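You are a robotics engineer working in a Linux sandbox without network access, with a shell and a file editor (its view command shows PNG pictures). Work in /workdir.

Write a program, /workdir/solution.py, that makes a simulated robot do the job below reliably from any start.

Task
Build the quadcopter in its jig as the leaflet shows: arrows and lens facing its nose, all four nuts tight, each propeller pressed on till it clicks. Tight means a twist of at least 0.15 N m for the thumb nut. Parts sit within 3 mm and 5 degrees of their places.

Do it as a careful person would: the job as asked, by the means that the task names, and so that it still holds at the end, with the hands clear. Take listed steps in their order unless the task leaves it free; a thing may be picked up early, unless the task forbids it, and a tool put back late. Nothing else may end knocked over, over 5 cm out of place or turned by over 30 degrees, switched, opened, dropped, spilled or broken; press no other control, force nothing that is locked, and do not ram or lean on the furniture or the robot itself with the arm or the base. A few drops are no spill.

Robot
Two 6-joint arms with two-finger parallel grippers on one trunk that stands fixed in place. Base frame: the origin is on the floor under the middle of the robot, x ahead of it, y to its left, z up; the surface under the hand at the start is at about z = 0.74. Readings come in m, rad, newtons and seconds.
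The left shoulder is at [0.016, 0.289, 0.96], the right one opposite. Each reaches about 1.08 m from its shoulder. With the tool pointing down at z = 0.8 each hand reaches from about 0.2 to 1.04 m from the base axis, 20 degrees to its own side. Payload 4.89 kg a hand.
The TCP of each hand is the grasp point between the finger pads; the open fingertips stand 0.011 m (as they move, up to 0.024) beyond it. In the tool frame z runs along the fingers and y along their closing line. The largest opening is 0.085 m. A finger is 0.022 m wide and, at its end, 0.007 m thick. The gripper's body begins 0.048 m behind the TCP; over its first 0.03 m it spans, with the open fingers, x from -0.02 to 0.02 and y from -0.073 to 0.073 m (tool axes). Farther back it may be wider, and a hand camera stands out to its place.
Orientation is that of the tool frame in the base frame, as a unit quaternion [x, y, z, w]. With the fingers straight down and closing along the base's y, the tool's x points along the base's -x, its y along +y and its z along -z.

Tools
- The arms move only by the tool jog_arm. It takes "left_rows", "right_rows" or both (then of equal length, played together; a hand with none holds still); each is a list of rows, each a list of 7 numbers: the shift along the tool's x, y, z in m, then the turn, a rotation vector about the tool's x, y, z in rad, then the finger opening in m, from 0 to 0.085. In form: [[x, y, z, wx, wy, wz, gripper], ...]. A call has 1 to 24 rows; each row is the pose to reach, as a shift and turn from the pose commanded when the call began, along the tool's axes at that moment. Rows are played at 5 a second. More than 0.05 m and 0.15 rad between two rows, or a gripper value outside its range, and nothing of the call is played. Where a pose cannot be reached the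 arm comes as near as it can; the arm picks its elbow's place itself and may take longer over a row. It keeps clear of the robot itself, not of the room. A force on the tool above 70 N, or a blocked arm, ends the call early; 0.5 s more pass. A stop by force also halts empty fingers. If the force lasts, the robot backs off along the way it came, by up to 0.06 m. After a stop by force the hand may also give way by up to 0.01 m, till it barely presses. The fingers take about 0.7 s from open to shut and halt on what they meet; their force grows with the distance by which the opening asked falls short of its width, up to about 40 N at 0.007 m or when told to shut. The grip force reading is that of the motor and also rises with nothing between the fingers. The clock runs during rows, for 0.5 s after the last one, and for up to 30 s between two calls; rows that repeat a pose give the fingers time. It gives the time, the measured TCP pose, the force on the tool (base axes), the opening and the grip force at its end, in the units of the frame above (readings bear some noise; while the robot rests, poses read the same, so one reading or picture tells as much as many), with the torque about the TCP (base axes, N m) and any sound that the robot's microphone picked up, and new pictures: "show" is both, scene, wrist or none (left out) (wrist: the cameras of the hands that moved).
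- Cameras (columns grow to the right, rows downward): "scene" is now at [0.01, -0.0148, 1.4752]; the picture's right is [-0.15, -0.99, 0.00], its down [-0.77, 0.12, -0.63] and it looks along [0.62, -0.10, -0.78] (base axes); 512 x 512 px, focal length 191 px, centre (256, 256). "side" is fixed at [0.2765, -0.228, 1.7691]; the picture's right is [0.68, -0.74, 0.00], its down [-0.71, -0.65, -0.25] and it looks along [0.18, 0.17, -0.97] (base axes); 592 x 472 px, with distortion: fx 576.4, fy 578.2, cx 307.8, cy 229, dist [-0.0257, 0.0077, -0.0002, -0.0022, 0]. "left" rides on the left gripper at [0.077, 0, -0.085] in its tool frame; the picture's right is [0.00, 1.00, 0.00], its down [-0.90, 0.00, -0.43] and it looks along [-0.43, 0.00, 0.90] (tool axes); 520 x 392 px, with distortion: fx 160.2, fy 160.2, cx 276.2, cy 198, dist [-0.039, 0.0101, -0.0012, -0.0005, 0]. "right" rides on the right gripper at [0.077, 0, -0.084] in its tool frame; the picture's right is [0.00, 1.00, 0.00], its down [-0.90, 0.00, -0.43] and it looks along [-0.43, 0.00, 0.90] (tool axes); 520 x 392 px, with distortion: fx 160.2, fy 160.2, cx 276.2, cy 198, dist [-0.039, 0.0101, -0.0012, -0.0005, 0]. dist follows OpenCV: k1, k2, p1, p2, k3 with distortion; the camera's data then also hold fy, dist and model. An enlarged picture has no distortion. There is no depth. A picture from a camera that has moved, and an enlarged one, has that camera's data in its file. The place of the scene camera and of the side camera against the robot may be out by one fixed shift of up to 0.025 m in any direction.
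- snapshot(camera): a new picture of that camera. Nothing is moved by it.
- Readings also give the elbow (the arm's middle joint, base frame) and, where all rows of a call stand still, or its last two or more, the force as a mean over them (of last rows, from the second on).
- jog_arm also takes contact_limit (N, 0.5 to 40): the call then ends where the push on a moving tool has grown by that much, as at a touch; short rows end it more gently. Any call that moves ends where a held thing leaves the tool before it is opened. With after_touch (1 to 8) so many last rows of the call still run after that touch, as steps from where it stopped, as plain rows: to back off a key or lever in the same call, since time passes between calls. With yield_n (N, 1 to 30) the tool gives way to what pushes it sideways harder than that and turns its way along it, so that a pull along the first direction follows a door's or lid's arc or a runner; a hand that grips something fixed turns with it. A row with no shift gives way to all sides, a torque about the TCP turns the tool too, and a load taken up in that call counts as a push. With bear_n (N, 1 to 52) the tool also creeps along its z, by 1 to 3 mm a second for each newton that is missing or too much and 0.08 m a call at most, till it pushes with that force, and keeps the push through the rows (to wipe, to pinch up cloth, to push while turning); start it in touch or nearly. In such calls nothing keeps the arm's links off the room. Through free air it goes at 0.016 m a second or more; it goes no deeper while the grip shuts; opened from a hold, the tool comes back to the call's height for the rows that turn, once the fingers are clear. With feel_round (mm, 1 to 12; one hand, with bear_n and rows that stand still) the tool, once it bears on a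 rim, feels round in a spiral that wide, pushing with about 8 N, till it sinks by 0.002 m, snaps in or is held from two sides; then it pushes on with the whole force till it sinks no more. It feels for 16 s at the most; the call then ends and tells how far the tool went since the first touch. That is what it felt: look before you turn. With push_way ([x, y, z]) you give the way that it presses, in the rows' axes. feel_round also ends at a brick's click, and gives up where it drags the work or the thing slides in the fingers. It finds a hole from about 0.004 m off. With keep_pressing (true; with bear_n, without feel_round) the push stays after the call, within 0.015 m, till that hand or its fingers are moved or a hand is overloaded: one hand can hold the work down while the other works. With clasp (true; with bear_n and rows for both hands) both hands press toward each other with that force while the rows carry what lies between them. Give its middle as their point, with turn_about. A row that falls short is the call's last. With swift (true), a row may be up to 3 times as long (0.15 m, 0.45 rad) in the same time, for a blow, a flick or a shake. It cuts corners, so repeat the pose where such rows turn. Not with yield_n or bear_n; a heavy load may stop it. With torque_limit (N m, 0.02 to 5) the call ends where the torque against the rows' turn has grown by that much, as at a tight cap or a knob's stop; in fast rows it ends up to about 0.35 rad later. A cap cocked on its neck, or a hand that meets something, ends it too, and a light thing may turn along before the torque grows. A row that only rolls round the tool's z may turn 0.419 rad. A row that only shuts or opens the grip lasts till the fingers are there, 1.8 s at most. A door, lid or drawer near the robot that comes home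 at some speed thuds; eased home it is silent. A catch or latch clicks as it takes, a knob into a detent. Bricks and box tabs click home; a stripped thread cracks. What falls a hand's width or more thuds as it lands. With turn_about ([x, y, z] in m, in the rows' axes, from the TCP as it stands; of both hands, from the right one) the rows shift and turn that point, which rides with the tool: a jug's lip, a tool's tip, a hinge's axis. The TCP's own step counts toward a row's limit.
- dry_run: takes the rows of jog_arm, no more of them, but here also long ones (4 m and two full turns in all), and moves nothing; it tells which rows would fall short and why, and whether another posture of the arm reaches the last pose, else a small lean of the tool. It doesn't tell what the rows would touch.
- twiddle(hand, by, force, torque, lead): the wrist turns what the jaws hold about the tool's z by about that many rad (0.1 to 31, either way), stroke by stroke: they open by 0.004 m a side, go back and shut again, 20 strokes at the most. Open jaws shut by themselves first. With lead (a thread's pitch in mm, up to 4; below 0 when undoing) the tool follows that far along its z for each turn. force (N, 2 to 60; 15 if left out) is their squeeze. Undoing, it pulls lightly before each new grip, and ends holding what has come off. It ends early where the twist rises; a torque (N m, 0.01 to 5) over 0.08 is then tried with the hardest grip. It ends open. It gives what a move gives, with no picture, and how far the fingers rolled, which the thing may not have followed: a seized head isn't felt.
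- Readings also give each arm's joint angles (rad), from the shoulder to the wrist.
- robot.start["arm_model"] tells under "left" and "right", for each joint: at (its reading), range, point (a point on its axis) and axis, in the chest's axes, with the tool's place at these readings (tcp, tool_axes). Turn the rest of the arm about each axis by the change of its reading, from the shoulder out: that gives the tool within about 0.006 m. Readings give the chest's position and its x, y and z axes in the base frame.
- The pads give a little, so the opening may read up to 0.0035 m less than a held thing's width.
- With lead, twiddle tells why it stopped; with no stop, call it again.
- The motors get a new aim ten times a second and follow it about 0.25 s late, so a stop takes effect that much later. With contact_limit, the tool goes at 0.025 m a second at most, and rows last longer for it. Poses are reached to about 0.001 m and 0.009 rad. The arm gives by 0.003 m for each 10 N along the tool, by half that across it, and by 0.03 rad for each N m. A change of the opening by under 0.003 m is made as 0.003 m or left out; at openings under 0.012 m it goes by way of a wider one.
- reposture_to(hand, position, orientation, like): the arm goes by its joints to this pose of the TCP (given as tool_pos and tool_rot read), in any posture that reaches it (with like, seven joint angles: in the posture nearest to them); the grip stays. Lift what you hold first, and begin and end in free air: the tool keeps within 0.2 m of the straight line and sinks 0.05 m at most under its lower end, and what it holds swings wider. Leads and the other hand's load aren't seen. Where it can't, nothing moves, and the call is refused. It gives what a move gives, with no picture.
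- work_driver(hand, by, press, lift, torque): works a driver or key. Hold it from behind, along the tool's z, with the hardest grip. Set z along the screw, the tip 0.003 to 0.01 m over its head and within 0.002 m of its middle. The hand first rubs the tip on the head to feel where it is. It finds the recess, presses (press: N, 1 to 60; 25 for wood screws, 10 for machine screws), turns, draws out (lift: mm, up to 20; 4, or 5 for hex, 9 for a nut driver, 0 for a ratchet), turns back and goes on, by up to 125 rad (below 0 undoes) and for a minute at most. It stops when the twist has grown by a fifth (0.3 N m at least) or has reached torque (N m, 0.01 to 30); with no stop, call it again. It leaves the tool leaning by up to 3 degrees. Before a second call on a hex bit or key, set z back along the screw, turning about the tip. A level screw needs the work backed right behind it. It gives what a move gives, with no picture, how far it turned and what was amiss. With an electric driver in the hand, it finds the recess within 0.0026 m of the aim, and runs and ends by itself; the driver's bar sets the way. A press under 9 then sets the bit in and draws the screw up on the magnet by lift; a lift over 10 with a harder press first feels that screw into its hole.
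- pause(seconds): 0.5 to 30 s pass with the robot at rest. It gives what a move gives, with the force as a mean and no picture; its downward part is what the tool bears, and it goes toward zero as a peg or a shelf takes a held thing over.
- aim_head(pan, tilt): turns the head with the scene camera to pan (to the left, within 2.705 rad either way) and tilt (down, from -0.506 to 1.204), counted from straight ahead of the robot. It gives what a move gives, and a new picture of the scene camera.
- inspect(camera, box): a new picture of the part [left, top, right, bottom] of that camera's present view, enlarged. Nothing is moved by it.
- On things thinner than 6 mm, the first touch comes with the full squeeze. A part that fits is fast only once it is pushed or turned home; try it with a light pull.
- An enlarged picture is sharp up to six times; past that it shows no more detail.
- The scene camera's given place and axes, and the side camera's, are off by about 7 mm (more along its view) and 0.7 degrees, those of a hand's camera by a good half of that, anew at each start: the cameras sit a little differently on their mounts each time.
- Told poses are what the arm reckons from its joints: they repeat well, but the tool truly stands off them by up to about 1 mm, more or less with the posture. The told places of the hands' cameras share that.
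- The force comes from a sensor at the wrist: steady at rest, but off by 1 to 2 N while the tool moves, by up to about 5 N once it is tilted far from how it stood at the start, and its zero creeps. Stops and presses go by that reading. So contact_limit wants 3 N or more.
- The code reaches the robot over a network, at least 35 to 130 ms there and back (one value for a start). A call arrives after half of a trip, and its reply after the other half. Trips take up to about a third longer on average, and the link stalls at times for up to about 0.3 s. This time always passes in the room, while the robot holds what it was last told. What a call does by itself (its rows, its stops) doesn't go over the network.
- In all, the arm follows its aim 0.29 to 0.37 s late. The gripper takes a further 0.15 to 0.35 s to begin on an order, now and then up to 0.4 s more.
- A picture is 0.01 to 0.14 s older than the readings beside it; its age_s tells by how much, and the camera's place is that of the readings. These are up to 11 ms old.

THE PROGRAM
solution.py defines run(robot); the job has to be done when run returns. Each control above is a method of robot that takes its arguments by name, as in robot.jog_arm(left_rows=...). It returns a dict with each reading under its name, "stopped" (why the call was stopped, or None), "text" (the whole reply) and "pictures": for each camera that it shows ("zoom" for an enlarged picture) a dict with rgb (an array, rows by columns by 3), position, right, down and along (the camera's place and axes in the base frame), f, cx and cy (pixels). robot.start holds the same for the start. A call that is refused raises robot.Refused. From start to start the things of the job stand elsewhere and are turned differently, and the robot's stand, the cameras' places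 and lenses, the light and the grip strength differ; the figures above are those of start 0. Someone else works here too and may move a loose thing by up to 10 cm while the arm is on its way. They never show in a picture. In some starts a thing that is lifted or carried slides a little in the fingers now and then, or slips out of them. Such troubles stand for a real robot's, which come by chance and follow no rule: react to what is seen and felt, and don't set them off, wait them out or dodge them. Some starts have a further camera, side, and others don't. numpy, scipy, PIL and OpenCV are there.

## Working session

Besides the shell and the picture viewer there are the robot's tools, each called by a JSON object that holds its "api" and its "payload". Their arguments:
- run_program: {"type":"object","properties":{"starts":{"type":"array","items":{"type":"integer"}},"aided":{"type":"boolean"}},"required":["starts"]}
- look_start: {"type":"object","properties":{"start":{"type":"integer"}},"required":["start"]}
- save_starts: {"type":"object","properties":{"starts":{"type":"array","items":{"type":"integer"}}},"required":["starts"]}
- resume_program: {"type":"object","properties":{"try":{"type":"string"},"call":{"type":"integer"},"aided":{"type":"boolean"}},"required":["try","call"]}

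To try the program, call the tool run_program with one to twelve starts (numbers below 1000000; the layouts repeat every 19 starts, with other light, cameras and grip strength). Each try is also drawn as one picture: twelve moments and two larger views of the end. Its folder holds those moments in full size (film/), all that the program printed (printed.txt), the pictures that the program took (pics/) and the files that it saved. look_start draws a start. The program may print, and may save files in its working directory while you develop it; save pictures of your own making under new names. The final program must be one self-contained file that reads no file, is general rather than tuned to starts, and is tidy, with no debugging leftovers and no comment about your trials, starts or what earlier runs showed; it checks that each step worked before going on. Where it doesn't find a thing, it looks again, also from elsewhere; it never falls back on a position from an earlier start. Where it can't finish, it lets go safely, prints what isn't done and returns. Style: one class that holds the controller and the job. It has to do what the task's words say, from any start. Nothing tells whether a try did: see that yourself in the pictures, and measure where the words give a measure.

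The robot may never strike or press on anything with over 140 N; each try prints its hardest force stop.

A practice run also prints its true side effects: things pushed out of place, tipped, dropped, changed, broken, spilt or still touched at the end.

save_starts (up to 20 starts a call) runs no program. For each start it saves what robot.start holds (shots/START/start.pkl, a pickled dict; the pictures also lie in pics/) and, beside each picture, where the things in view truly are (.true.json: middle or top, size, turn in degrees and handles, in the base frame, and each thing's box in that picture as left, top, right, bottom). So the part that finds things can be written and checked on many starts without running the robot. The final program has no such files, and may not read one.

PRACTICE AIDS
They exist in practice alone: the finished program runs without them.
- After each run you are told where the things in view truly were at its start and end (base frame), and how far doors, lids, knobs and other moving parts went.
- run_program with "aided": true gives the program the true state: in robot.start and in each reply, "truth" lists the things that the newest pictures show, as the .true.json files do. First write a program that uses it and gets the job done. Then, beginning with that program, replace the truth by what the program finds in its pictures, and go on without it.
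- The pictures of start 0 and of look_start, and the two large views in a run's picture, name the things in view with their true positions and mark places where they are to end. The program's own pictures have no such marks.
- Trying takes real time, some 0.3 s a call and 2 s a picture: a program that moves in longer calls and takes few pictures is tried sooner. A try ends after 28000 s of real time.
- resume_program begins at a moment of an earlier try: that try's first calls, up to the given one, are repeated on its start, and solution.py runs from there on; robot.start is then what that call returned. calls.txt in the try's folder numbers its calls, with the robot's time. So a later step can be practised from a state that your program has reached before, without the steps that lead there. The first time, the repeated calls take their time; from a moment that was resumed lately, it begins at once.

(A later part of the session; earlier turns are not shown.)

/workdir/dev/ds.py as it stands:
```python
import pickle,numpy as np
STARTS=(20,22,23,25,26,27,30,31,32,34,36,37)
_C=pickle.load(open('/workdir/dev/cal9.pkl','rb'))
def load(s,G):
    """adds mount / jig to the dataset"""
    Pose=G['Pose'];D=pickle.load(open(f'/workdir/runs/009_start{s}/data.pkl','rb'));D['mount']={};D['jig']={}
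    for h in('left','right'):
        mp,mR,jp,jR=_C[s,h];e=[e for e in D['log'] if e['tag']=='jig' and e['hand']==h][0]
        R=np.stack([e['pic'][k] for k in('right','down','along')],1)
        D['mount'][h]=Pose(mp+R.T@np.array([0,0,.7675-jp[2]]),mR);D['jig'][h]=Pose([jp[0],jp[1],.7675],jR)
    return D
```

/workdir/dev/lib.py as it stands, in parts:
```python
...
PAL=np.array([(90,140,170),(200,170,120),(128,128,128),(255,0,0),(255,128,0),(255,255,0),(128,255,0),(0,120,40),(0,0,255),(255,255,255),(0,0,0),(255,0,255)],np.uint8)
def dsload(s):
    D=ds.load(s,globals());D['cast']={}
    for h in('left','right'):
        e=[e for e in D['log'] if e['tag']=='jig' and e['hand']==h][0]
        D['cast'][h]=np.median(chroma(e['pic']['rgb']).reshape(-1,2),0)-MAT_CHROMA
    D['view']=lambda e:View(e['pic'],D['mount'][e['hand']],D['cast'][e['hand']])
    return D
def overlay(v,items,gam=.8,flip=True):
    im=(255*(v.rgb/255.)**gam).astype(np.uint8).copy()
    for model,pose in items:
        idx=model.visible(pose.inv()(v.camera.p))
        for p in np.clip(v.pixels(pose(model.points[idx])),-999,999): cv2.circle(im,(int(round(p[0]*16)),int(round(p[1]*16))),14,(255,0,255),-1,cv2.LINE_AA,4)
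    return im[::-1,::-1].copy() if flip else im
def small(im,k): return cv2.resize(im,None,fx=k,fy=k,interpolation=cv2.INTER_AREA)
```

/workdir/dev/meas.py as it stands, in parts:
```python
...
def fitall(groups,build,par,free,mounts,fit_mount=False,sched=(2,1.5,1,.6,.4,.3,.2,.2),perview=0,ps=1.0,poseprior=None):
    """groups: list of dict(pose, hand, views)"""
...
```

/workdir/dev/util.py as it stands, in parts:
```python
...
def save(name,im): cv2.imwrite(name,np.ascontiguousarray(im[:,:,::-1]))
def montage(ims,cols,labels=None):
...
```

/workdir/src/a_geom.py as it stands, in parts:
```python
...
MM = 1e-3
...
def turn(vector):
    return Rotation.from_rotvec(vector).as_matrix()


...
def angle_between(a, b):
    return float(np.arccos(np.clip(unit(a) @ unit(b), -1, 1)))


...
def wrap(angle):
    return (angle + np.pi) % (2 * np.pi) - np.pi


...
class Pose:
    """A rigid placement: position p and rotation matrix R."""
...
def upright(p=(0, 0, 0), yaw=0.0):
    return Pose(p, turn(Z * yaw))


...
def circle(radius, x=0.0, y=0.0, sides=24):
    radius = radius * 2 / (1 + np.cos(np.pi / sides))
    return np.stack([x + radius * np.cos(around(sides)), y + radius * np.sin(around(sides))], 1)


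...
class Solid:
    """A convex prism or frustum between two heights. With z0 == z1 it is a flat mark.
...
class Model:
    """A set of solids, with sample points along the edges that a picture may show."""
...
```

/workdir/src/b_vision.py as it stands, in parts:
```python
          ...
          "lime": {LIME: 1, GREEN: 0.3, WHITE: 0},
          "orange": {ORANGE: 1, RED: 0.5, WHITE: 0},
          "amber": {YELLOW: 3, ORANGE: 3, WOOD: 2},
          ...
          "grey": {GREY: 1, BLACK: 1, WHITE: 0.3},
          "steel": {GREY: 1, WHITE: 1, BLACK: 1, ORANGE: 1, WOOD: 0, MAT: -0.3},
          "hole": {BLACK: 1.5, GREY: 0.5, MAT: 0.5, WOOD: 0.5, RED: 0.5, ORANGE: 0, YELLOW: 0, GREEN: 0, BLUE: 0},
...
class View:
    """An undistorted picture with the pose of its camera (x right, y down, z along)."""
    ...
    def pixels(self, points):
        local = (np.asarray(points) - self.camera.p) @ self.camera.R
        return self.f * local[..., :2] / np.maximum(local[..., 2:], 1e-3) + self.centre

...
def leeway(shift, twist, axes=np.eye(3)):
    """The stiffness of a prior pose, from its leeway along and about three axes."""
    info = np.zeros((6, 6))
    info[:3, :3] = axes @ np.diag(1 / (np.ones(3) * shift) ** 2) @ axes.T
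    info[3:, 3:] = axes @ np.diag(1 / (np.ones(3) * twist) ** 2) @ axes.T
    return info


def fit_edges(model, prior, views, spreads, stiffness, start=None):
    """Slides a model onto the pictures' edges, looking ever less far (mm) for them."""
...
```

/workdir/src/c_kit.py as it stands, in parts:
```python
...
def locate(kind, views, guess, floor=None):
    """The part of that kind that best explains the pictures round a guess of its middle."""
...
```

View /workdir/view/m.png

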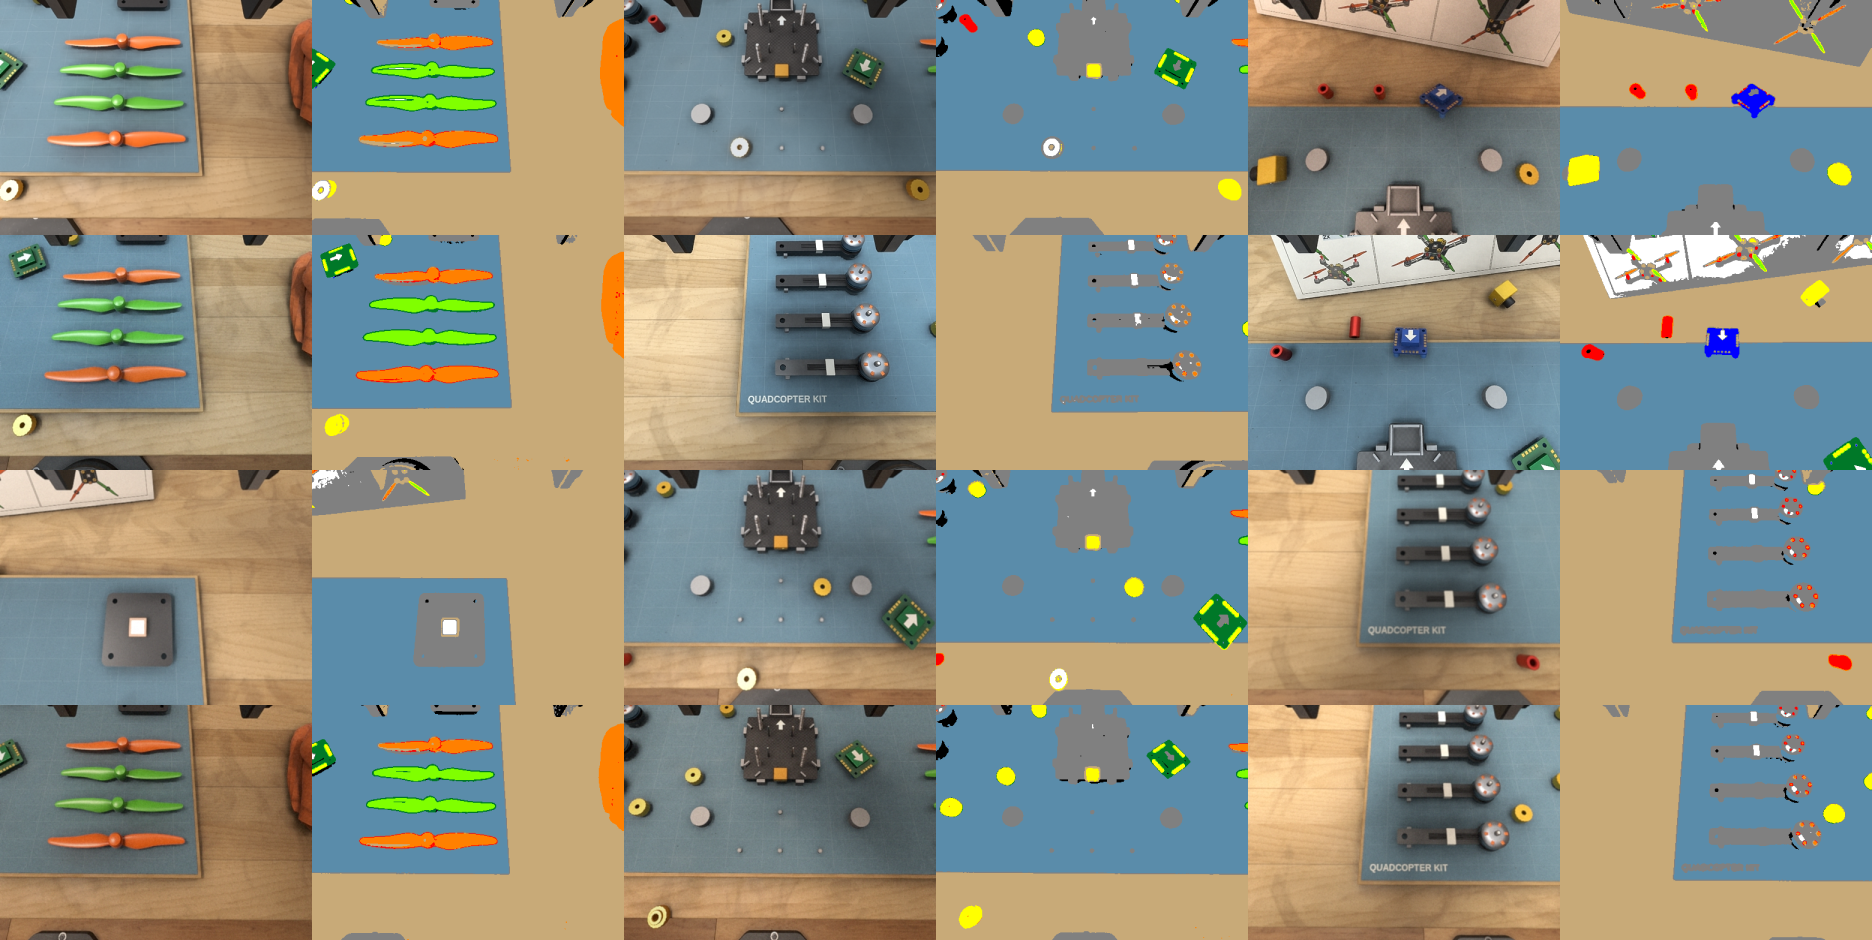

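```bash
cd /workdir/dev; sed -i 's/"orange": {ORANGE: 1, RED: 0.5, WHITE: 0}/"orange": {ORANGE: 1, RED: 0.5, WHITE: 0, WOOD: -0.5}/; s/WOOD: 0, MAT: -0.3}/WOOD: 0, RED: 0.5, MAT: -0.2}/' ../src/b_vision.py
cat > t_loc.py <<'E'
from lib import *
K={'motor arm':ARM,'spacer sleeve':SLEEVE,'speed controller':ESC,'flight controller':CONTROLLER,'flight camera':CAMERA,'top plate':PLATE,'thumb nut':NUT,'push-on propeller':ORANGE_PROPELLER}
from multiprocessing import Pool
def one(s):
    cv2.setNumThreads(1)
    D=dsload(s);L=D['log'];out=[];rng=np.random.default_rng(s)
    for a,b in zip(L,L[1:]):
        if not a['tag'].startswith('A '): continue
        t=a['truth'];k=K[t['name']];A,B=D['view'](a),D['view'](b);c=np.array(t['centre'])
        J=D['J'];on=abs(c[0]-J[0]+.01)<.15 and abs(c[1]-J[1])<.34
        t0=time.time();pa=locate(k,[A],c+np.r_[rng.normal(0,.002,2),0],.754 if on else .74);t1=time.time()
        p=locate(k,[A,B],pa.middle);t2=time.time()
        tilt=lambda q:np.degrees(angle_between(q.pose.R[:,2],Z))
        dy=np.degrees(wrap((p.pose.yaw-np.radians(t['yaw']+(0 if k in(ARM,ORANGE_PROPELLER) else 90)))*k.symmetry))/max(1,k.symmetry) if t['tilt']<45 else 0
        tt=min(t['tilt'],180-t['tilt']) if k is SLEEVE else t['tilt']
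        out.append(dict(s=s,k=k.name,tt=tt,ta=tilt(pa),tb=tilt(p),d=(p.middle-c)*1e3,dy=dy,qa=pa.detail,q=p.detail,t=(t1-t0,t2-t1),im=np.hstack([small(overlay(v,[(k.model,p.pose)]),.45) for v in(A,B)])))
    return out
R=sum(Pool(2).map(one,ds.STARTS),[])
bad=[]
for k in K.values():
    r=[x for x in R if x['k']==k.name];d=np.array([x['d'] for x in r])
    print(k.name,len(r),'d',np.median(d,0),d.std(0),'colour',np.percentile([x['q'][0] for x in r],[0,50]),'sup',np.percentile([x['q'][1] for x in r],[0,50]),'A',np.percentile([x['qa'][0] for x in r],[0,50]),np.percentile([x['qa'][1] for x in r],[0,50]),'t',np.mean([x['t'] for x in r],0))
    for x in r:
        if abs(x['tt']-x['tb'])>3 or abs(x['tt']-x['ta'])>12 or abs(x['dy'])>2 or np.abs(x['d']-np.median(d,0)).max()>2.5 or (len(x['q'][2])>1 and 0.03<x['q'][2][0]-x['q'][2][1]<.1):
            print('    ',x['s'],'tilt',x['tt'],'%.0f %.0f'%(x['ta'],x['tb']),x['d'],'dy %.1f'%x['dy'],np.array(x['q'][:2]),np.array(x['q'][2]));bad.append(x)
save('/workdir/view/m.png',montage([x['im'] for x in bad[:24]],4,[f"{x['s']} {x['k']}" for x in bad[:24]]))
E
OMP_NUM_THREADS=1 OPENBLAS_NUM_THREADS=1 python t_loc.py
```

```text
motor arm 12 d [-0.22 -0.54  0.57] [0.8  0.37 0.31] colour [0.79 0.86] sup [0.35 0.59] A [0.9  0.97] [0.32 0.57] t [0.19 0.31]
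     27 tilt 0 9 11 [-2.28 -0.75  0.01] dy -0.5 [0.79 0.35] [1.5  1.26 1.19 1.12]
sleeve 48 d [ 0.01  0.11 -0.16] [0.66 0.6  1.59] colour [0.69 0.94] sup [0.46 0.61] A [0.72 0.96] [0.36 0.66] t [0.16 0.26]
     20 tilt 0 2 1 [0.85 0.19 0.22] dy 0.0 [0.94 0.68] [2.31 2.23]
     20 tilt 0 1 0 [0.35 0.4  0.58] dy 0.0 [0.95 0.68] [2.3  2.23]
     23 tilt 0 0 0 [ 0.03  0.05 -0.09] dy 0.0 [0.87 0.6 ] [2.08 2.  ]
     23 tilt 0 3 8 [ 0.78 -1.34 -7.46] dy 0.0 [0.69 0.61] [1.91 1.84 1.48 1.23]
     26 tilt 0 4 1 [-0.91 -0.11 -0.95] dy 0.0 [0.98 0.64] [2.25 2.17]
     26 tilt 0 1 1 [-1.03 -0.64 -1.01] dy 0.0 [0.96 0.55] [2.06 1.98]
     27 tilt 0 1 1 [-0.02 -0.19  0.34] dy 0.0 [0.94 0.54] [2.03 1.93]
     30 tilt 0 2 1 [-1.15  0.28  0.48] dy 0.0 [0.95 0.64] [2.23 2.14]
     30 tilt 0 6 1 [-0.59  1.   -0.26] dy 0.0 [0.92 0.66] [2.24 2.15]
     34 tilt 0 3 8 [ 1.46 -1.25 -7.92] dy 0.0 [0.69 0.55] [1.8  1.6  1.26]
     36 tilt 0 3 1 [-0.1  -0.34  0.37] dy 0.0 [0.97 0.67] [2.3  2.22]
     36 tilt 0 3 1 [-0.01 -0.01  0.18] dy 0.0 [0.93 0.67] [2.28 2.2 ]
     37 tilt 0 0 1 [-0.3   0.91 -0.33] dy 0.0 [0.89 0.55] [1.98 1.92]
speed controller 12 d [0.11 0.07 0.48] [0.47 0.5  0.38] colour [0.89 0.9 ] sup [0.59 0.7 ] A [0.88 0.91] [0.65 0.74] t [0.26 0.41]
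     20 tilt 16 16 16 [0.74 0.11 0.19] dy 2.8 [0.92 0.73] [2.39 2.19 2.17 2.17]
     34 tilt 19 19 19 [0.35 0.35 0.31] dy 2.4 [0.9  0.75] [2.39 2.18 2.17 2.17]
flight controller 12 d [0.11 0.09 0.59] [0.44 0.66 0.73] colour [0.79 0.81] sup [0.53 0.67] A [0.78 0.83] [0.62 0.7 ] t [0.24 0.41]
     32 tilt 32 31 31 [0.53 1.35 1.29] dy -9.5 [0.81 0.53] [1.88 1.73 1.73 1.69]
camera 12 d [-0.11 -0.08 -0.26] [0.54 0.54 0.37] colour [0.79 0.9 ] sup [0.45 0.58] A [0.86 0.92] [0.45 0.61] t [0.2  0.34]
     22 tilt 0 0 0 [-0.73 -0.04 -0.77] dy -0.4 [0.94 0.64] [2.22 2.17 1.88 1.61]
     23 tilt 0 180 0 [-0.49  0.12 -0.47] dy 0.0 [0.86 0.61] [2.08 2.03 1.68 1.61]
     25 tilt 0 92 0 [ 0.25 -0.02  0.08] dy 0.8 [0.9  0.54] [1.97 1.9  1.64 1.41]
     31 tilt 0 180 0 [ 0.34 -0.12 -0.21] dy -0.2 [0.92 0.62] [2.15 2.12 1.81 1.59]
     32 tilt 0 180 0 [ 0.82  0.89 -0.47] dy -0.5 [0.91 0.58] [2.07 1.99 1.63 1.55]
     34 tilt 0 0 0 [ 0.64  0.45 -0.35] dy 0.2 [0.93 0.62] [2.16 2.13 1.66 1.45]
     37 tilt 49 76 134 [-0.1  -0.77 -0.62] dy 0.0 [0.94 0.58] [2.1  2.05 1.82 1.61]
top plate 12 d [0.11 0.02 0.72] [0.43 0.55 0.25] colour [0.99 1.03] sup [0.62 0.78] A [1.04 1.06] [0.69 0.75] t [0.21 0.36]
thumb nut 24 d [-0.02  0.08 -0.03] [0.56 0.46 0.7 ] colour [0.3  0.92] sup [0.56 0.75] A [-0.35  0.93] [0.37 0.87] t [0.18 0.31]
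     22 tilt 0 69 0 [0.23 0.17 0.2 ] dy 0.0 [0.3  0.77] [1.84 1.43 1.03 0.93]
     27 tilt 180 180 180 [-0.21  0.31  0.26] dy 0.0 [0.94 0.61] [2.15 2.1  1.62 1.55]
     30 tilt 0 180 0 [ 0.51 -0.46 -1.01] dy 0.0 [0.91 0.81] [2.52 2.07 1.75 1.68]
     31 tilt 48 50 131 [-1.77  0.52  2.56] dy 0.0 [0.85 0.56] [1.97 1.77 1.74 1.73]
     32 tilt 0 180 0 [ 0.15  0.49 -0.26] dy 0.0 [0.88 0.69] [2.27 1.93 1.62 1.44]
     36 tilt 0 180 0 [ 0.16 -0.69  0.39] dy 0.0 [0.9  0.79] [2.48 2.08 1.74 1.69]
     36 tilt 0 5 0 [ 0.13 -0.29 -0.65] dy 0.0 [0.94 0.86] [2.66 2.63 2.16 1.76]
orange propeller 12 d [ 0.23 -0.19 -0.38] [0.5  0.65 3.73] colour [0.48 0.67] sup [0.23 0.42] A [0.62 0.77] [0.22 0.26] t [0.15 0.25]
     23 tilt 0 0 173 [  0.73  -1.63 -10.83] dy 1.6 [0.48 0.23] [0.94 0.89 0.73 0.58]
     25 tilt 0 174 0 [-0.36 -0.03  0.32] dy 0.7 [0.61 0.35] [1.32 1.24 1.12 1.08]
     27 tilt 0 0 0 [-0.42  0.62 -0.03] dy 1.2 [0.67 0.45] [1.57 1.49 1.16 0.86]
     31 tilt 0 0 180 [ 0.31 -0.11 -9.49] dy 1.6 [0.68 0.28] [1.24 1.08 0.93 0.8 ]
     36 tilt 0 0 0 [ 0.15 -0.36 -0.42] dy 1.6 [0.71 0.46] [1.63 1.59 1.17 1.03]
```

View /workdir/view/m.png

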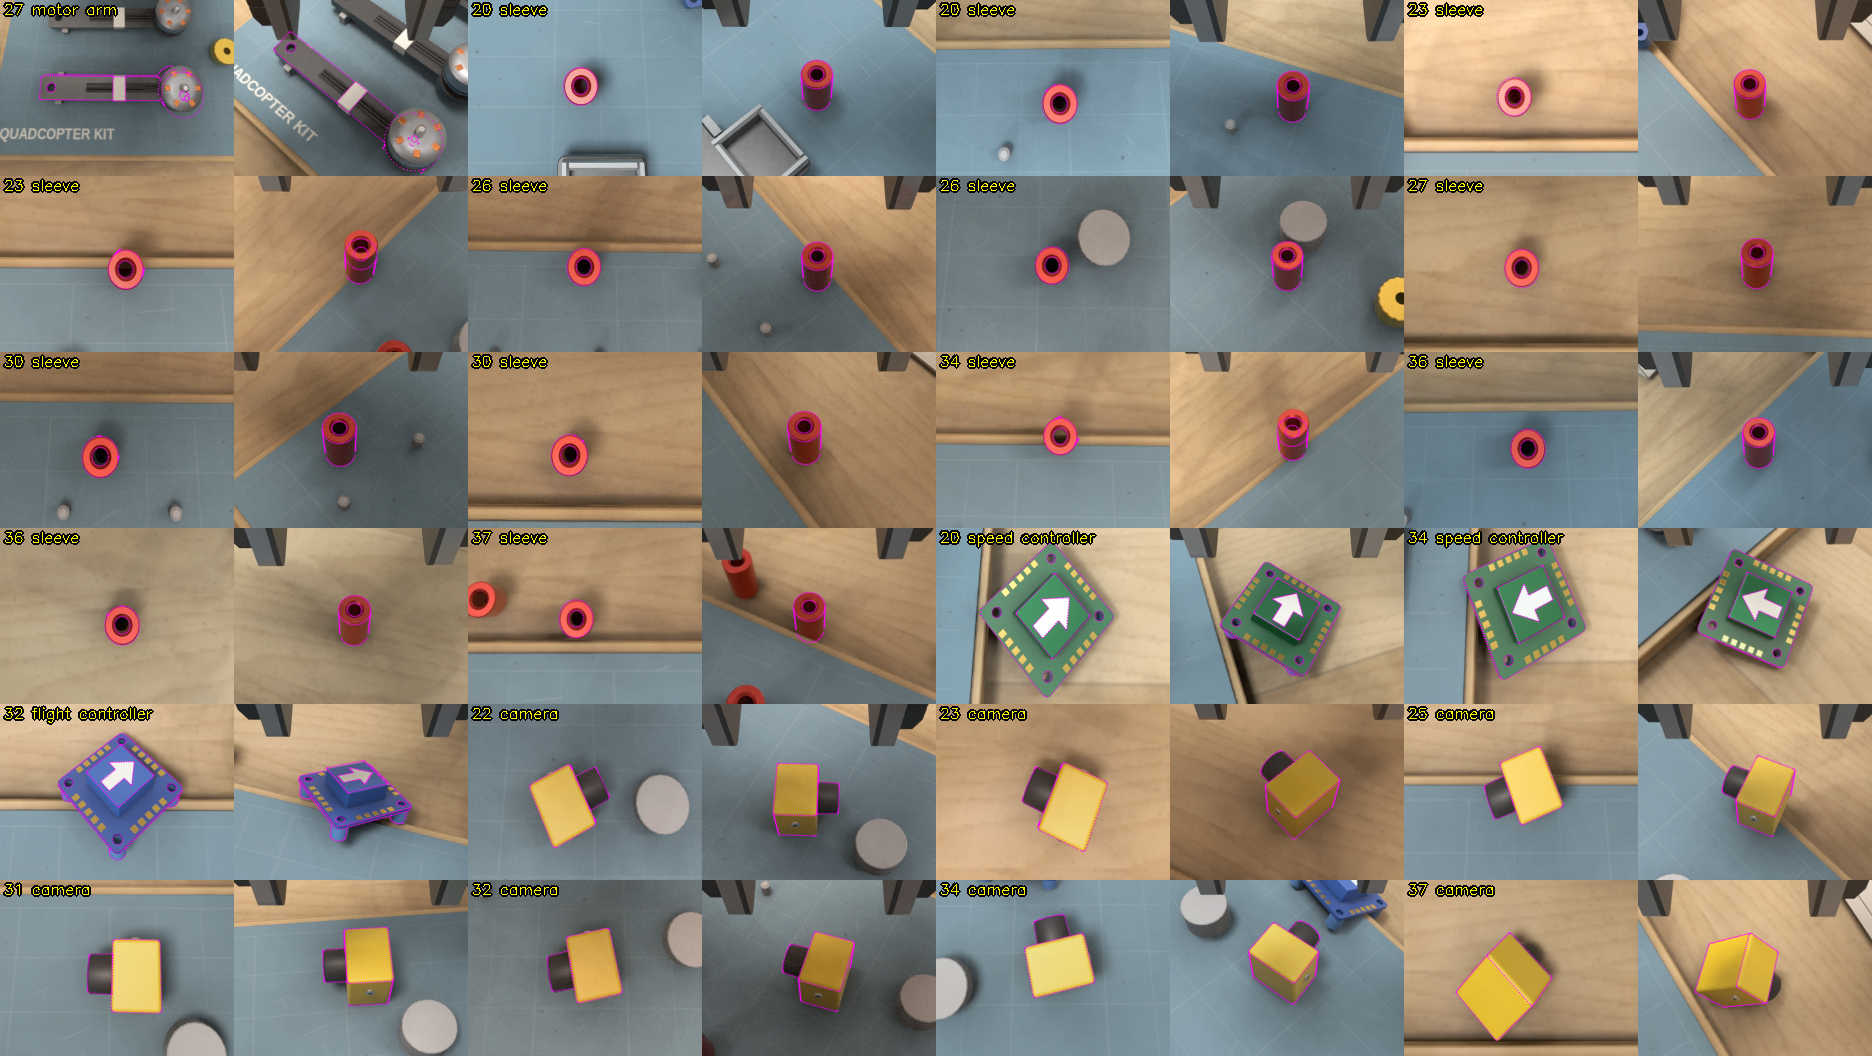

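```bash
cd /workdir/dev; cat > t_prop.py <<'E'
from lib import *
ims=[]
for s in (23,31,36):
    D=dsload(s);L=D['log']
    for a,b in zip(L,L[1:]):
        if a['tag']=='A push-on propeller':
            A,B=D['view'](a),D['view'](b);c=np.array(a['truth']['centre']);k=ORANGE_PROPELLER
            p,sup=fit_edges(k.model,upright([c[0],c[1],.7625],np.pi/2),[A,B],(1,.6,.4),leeway([.001,.001,.0005],.002));print(p.p-c,sup)
            ims+=[overlay(v,[(k.model,p)]) for v in(A,B)]
            for im,v in zip(ims[-2:],(A,B)):
                for sd in k.model.bodies[2:]:
                    q=v.size-1-v.pixels(p((sd.low+sd.high)/2));cv2.polylines(im,[np.int32(q*16)],True,(0,0,255),1,cv2.LINE_AA,4)
D=dsload(22);L=D['log']
for a,b in zip(L,L[1:]):
    if a['tag']=='A thumb nut':
        A=D['view'](a);ims+=[np.hstack([A.rgb[:,130:390],PAL[A.colours][:,130:390]])];print(A.rgb[196,225:235:3])
import pickle
for e in pickle.load(open('/workdir/runs/007_start0/log.pkl','rb')):
    if e['tag'].startswith('prop') and len(ims)<12: ims.append(e['pic']['rgb'][::-1,::-1])
save('/workdir/view/m.png',montage(ims,4))
E
python t_prop.py
```

```text
[-0.   -0.   -0.01] 0.3201297584592559
[ 0.    0.   -0.01] 0.3732882253998169
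[-0.   -0.   -0.01] 0.4574352673594488
[[227 228 197]
 [226 226 196]
 [227 227 197]
 [227 227 199]]
[[220 219 188]
 [220 219 188]
 [220 220 190]
 [217 219 189]]
```

View /workdir/view/m.png

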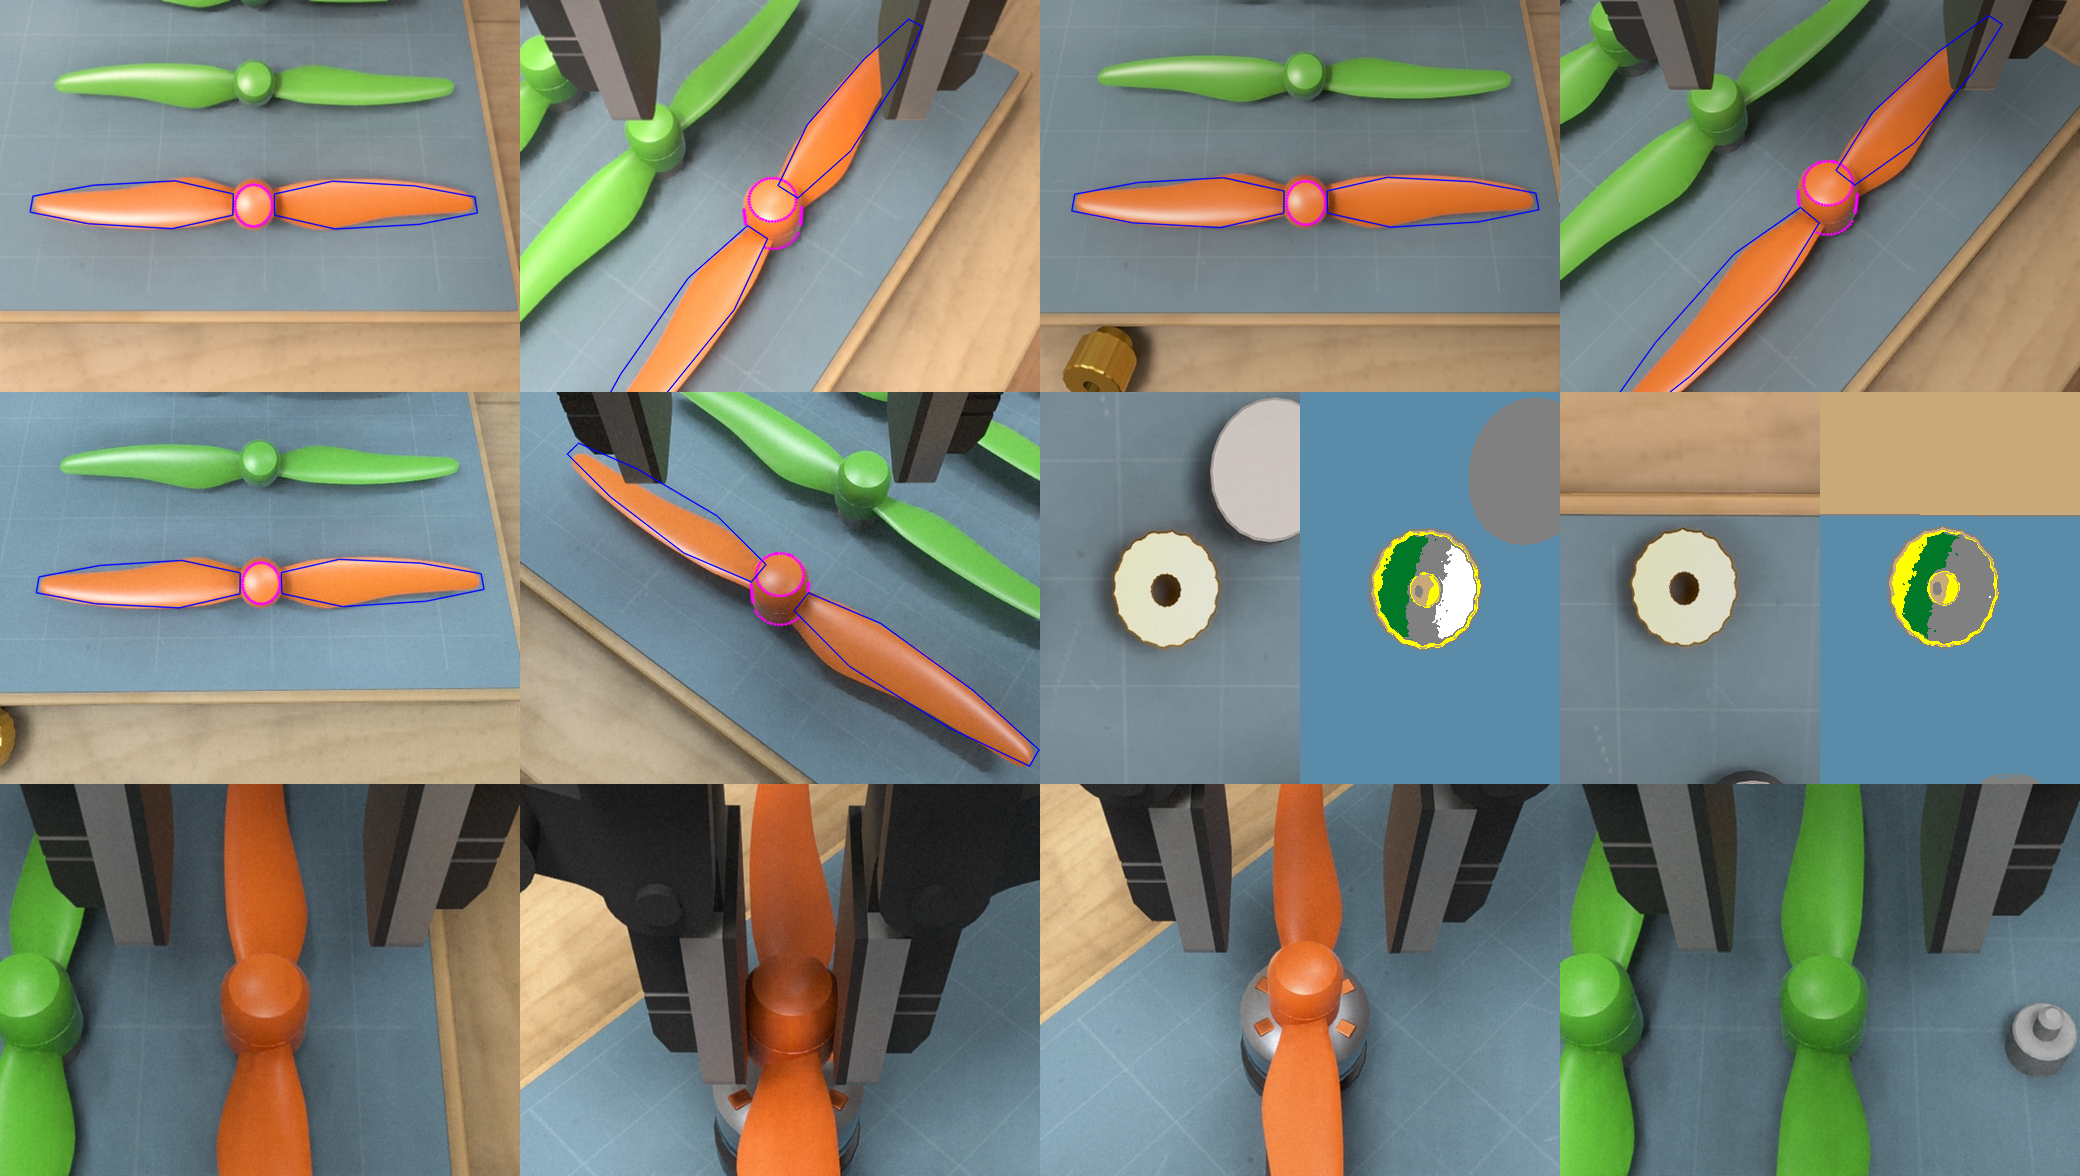

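```bash
cd /workdir/dev; cat > m_prop.py <<'E'
from meas import *
import ds
RS=(9,15,23,32,44,58,72)
def build(hand=1,**q):
    out=np.array([(r,hand*q['a%d'%r]) for r in RS]+[(q['tip'],0)]+[(r,hand*q['b%d'%r]) for r in RS[::-1]])
    if hand<0: out=out[::-1]
    S=[Solid(circle(q['r']),0,q['z1'],'',edges='s'),Solid(circle(q['r']),q['z1'],16,'',top=circle(q['rt']),edges='ts')]
    for yaw in(0,np.pi):
        S.append(Solid(out,0,0,'',place=upright([0,0,0],yaw)@Pose([0,0,q['z']*MM],turn(X*hand*q['pitch']/30))))
    return Model(S,1.37)
ims=[]
for hand,dx in((1,0),(-1,.04)):
    G=[]
    for s in (20,22,23,26,27,30,32,34,36,37):
        D=ds.load(s,globals());L=D['log']
        for a,b in zip(L,L[1:]):
            if a['tag']=='A push-on propeller':
                V=[View(e['pic'],D['mount']['right']) for e in(a,b)]
                for v in V: v.told=v.camera
                c=a['truth']['centre'];G.append(dict(pose=upright([c[0]+dx,c[1],.7625],np.pi/2),hand='r',views=V))
    par=dict(r=7.5,z1=12,rt=6,z=3.5,pitch=0,tip=75,**dict(zip(['a%d'%r for r in RS],(-3.5,-6,-8.5,-7,-5,-4,-3))),**dict(zip(['b%d'%r for r in RS],(3.5,5,6,6.5,6,5,3))))
    best=None
    import io,contextlib,copy
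    for hh in(1,-1):
        g=[dict(x) for x in G];o=io.StringIO()
        with contextlib.redirect_stdout(o): p=fitall(g,lambda **q:build(hh,**q),par,list(par),{'r':Pose()},ps=2,poseprior=[.001,.001,1e-6,1e-5,1e-5,.01],sched=(2,2,1.5,1.5,1,1,.6,.4,.3))
        print(dx,hh,o.getvalue().split('\n')[0])
        if hh==hand: ims+=[overlay(v,build(hh,**p),x['pose']) for x in g[:2] for v in x['views']]
save('/workdir/view/m.png',montage(ims,4))
E
python m_prop.py
```

```text
0 1 rms mm 0.124  support 0.42 {'r': 7.45, 'z1': 11.93, 'rt': 6.1, 'z': 3.37, 'pitch': 9.51, 'tip': 78.11, 'a9': -5.14, 'a15': -7.09, 'a23': -8.58, 'a32': -7.12, 'a44': -4.43, 'a58': -3.2, 'a72': -2.41, 'b9': 5.16, 'b15': 6.77, 'b23': 7.77, 'b32': 8.23, 'b44': 8.21, 'b58': 7.06, 'b72': 4.69}
0 -1 rms mm 0.124  support 0.42 {'r': 7.45, 'z1': 11.92, 'rt': 6.1, 'z': 3.37, 'pitch': -9.51, 'tip': 78.11, 'a9': -5.16, 'a15': -6.77, 'a23': -7.77, 'a32': -8.23, 'a44': -8.21, 'a58': -7.06, 'a72': -4.69, 'b9': 5.14, 'b15': 7.09, 'b23': 8.58, 'b32': 7.12, 'b44': 4.43, 'b58': 3.2, 'b72': 2.41}
0.04 1 rms mm 0.151  support 0.36 {'r': 7.56, 'z1': 1.0, 'rt': 6.27, 'z': 3.22, 'pitch': -9.38, 'tip': 77.41, 'a9': -4.89, 'a15': -6.6, 'a23': -7.63, 'a32': -8.12, 'a44': -8.08, 'a58': -6.99, 'a72': -4.5, 'b9': 5.15, 'b15': 7.12, 'b23': 8.6, 'b32': 7.12, 'b44': 4.47, 'b58': 3.23, 'b72': 2.56}
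0.04 -1 rms mm 0.150  support 0.36 {'r': 7.55, 'z1': 2.69, 'rt': 6.28, 'z': 3.22, 'pitch': 9.38, 'tip': 77.4, 'a9': -5.15, 'a15': -7.12, 'a23': -8.59, 'a32': -7.11, 'a44': -4.46, 'a58': -3.22, 'a72': -2.54, 'b9': 4.89, 'b15': 6.6, 'b23': 7.63, 'b32': 8.12, 'b44': 8.08, 'b58': 7.0, 'b72': 4.52}
```

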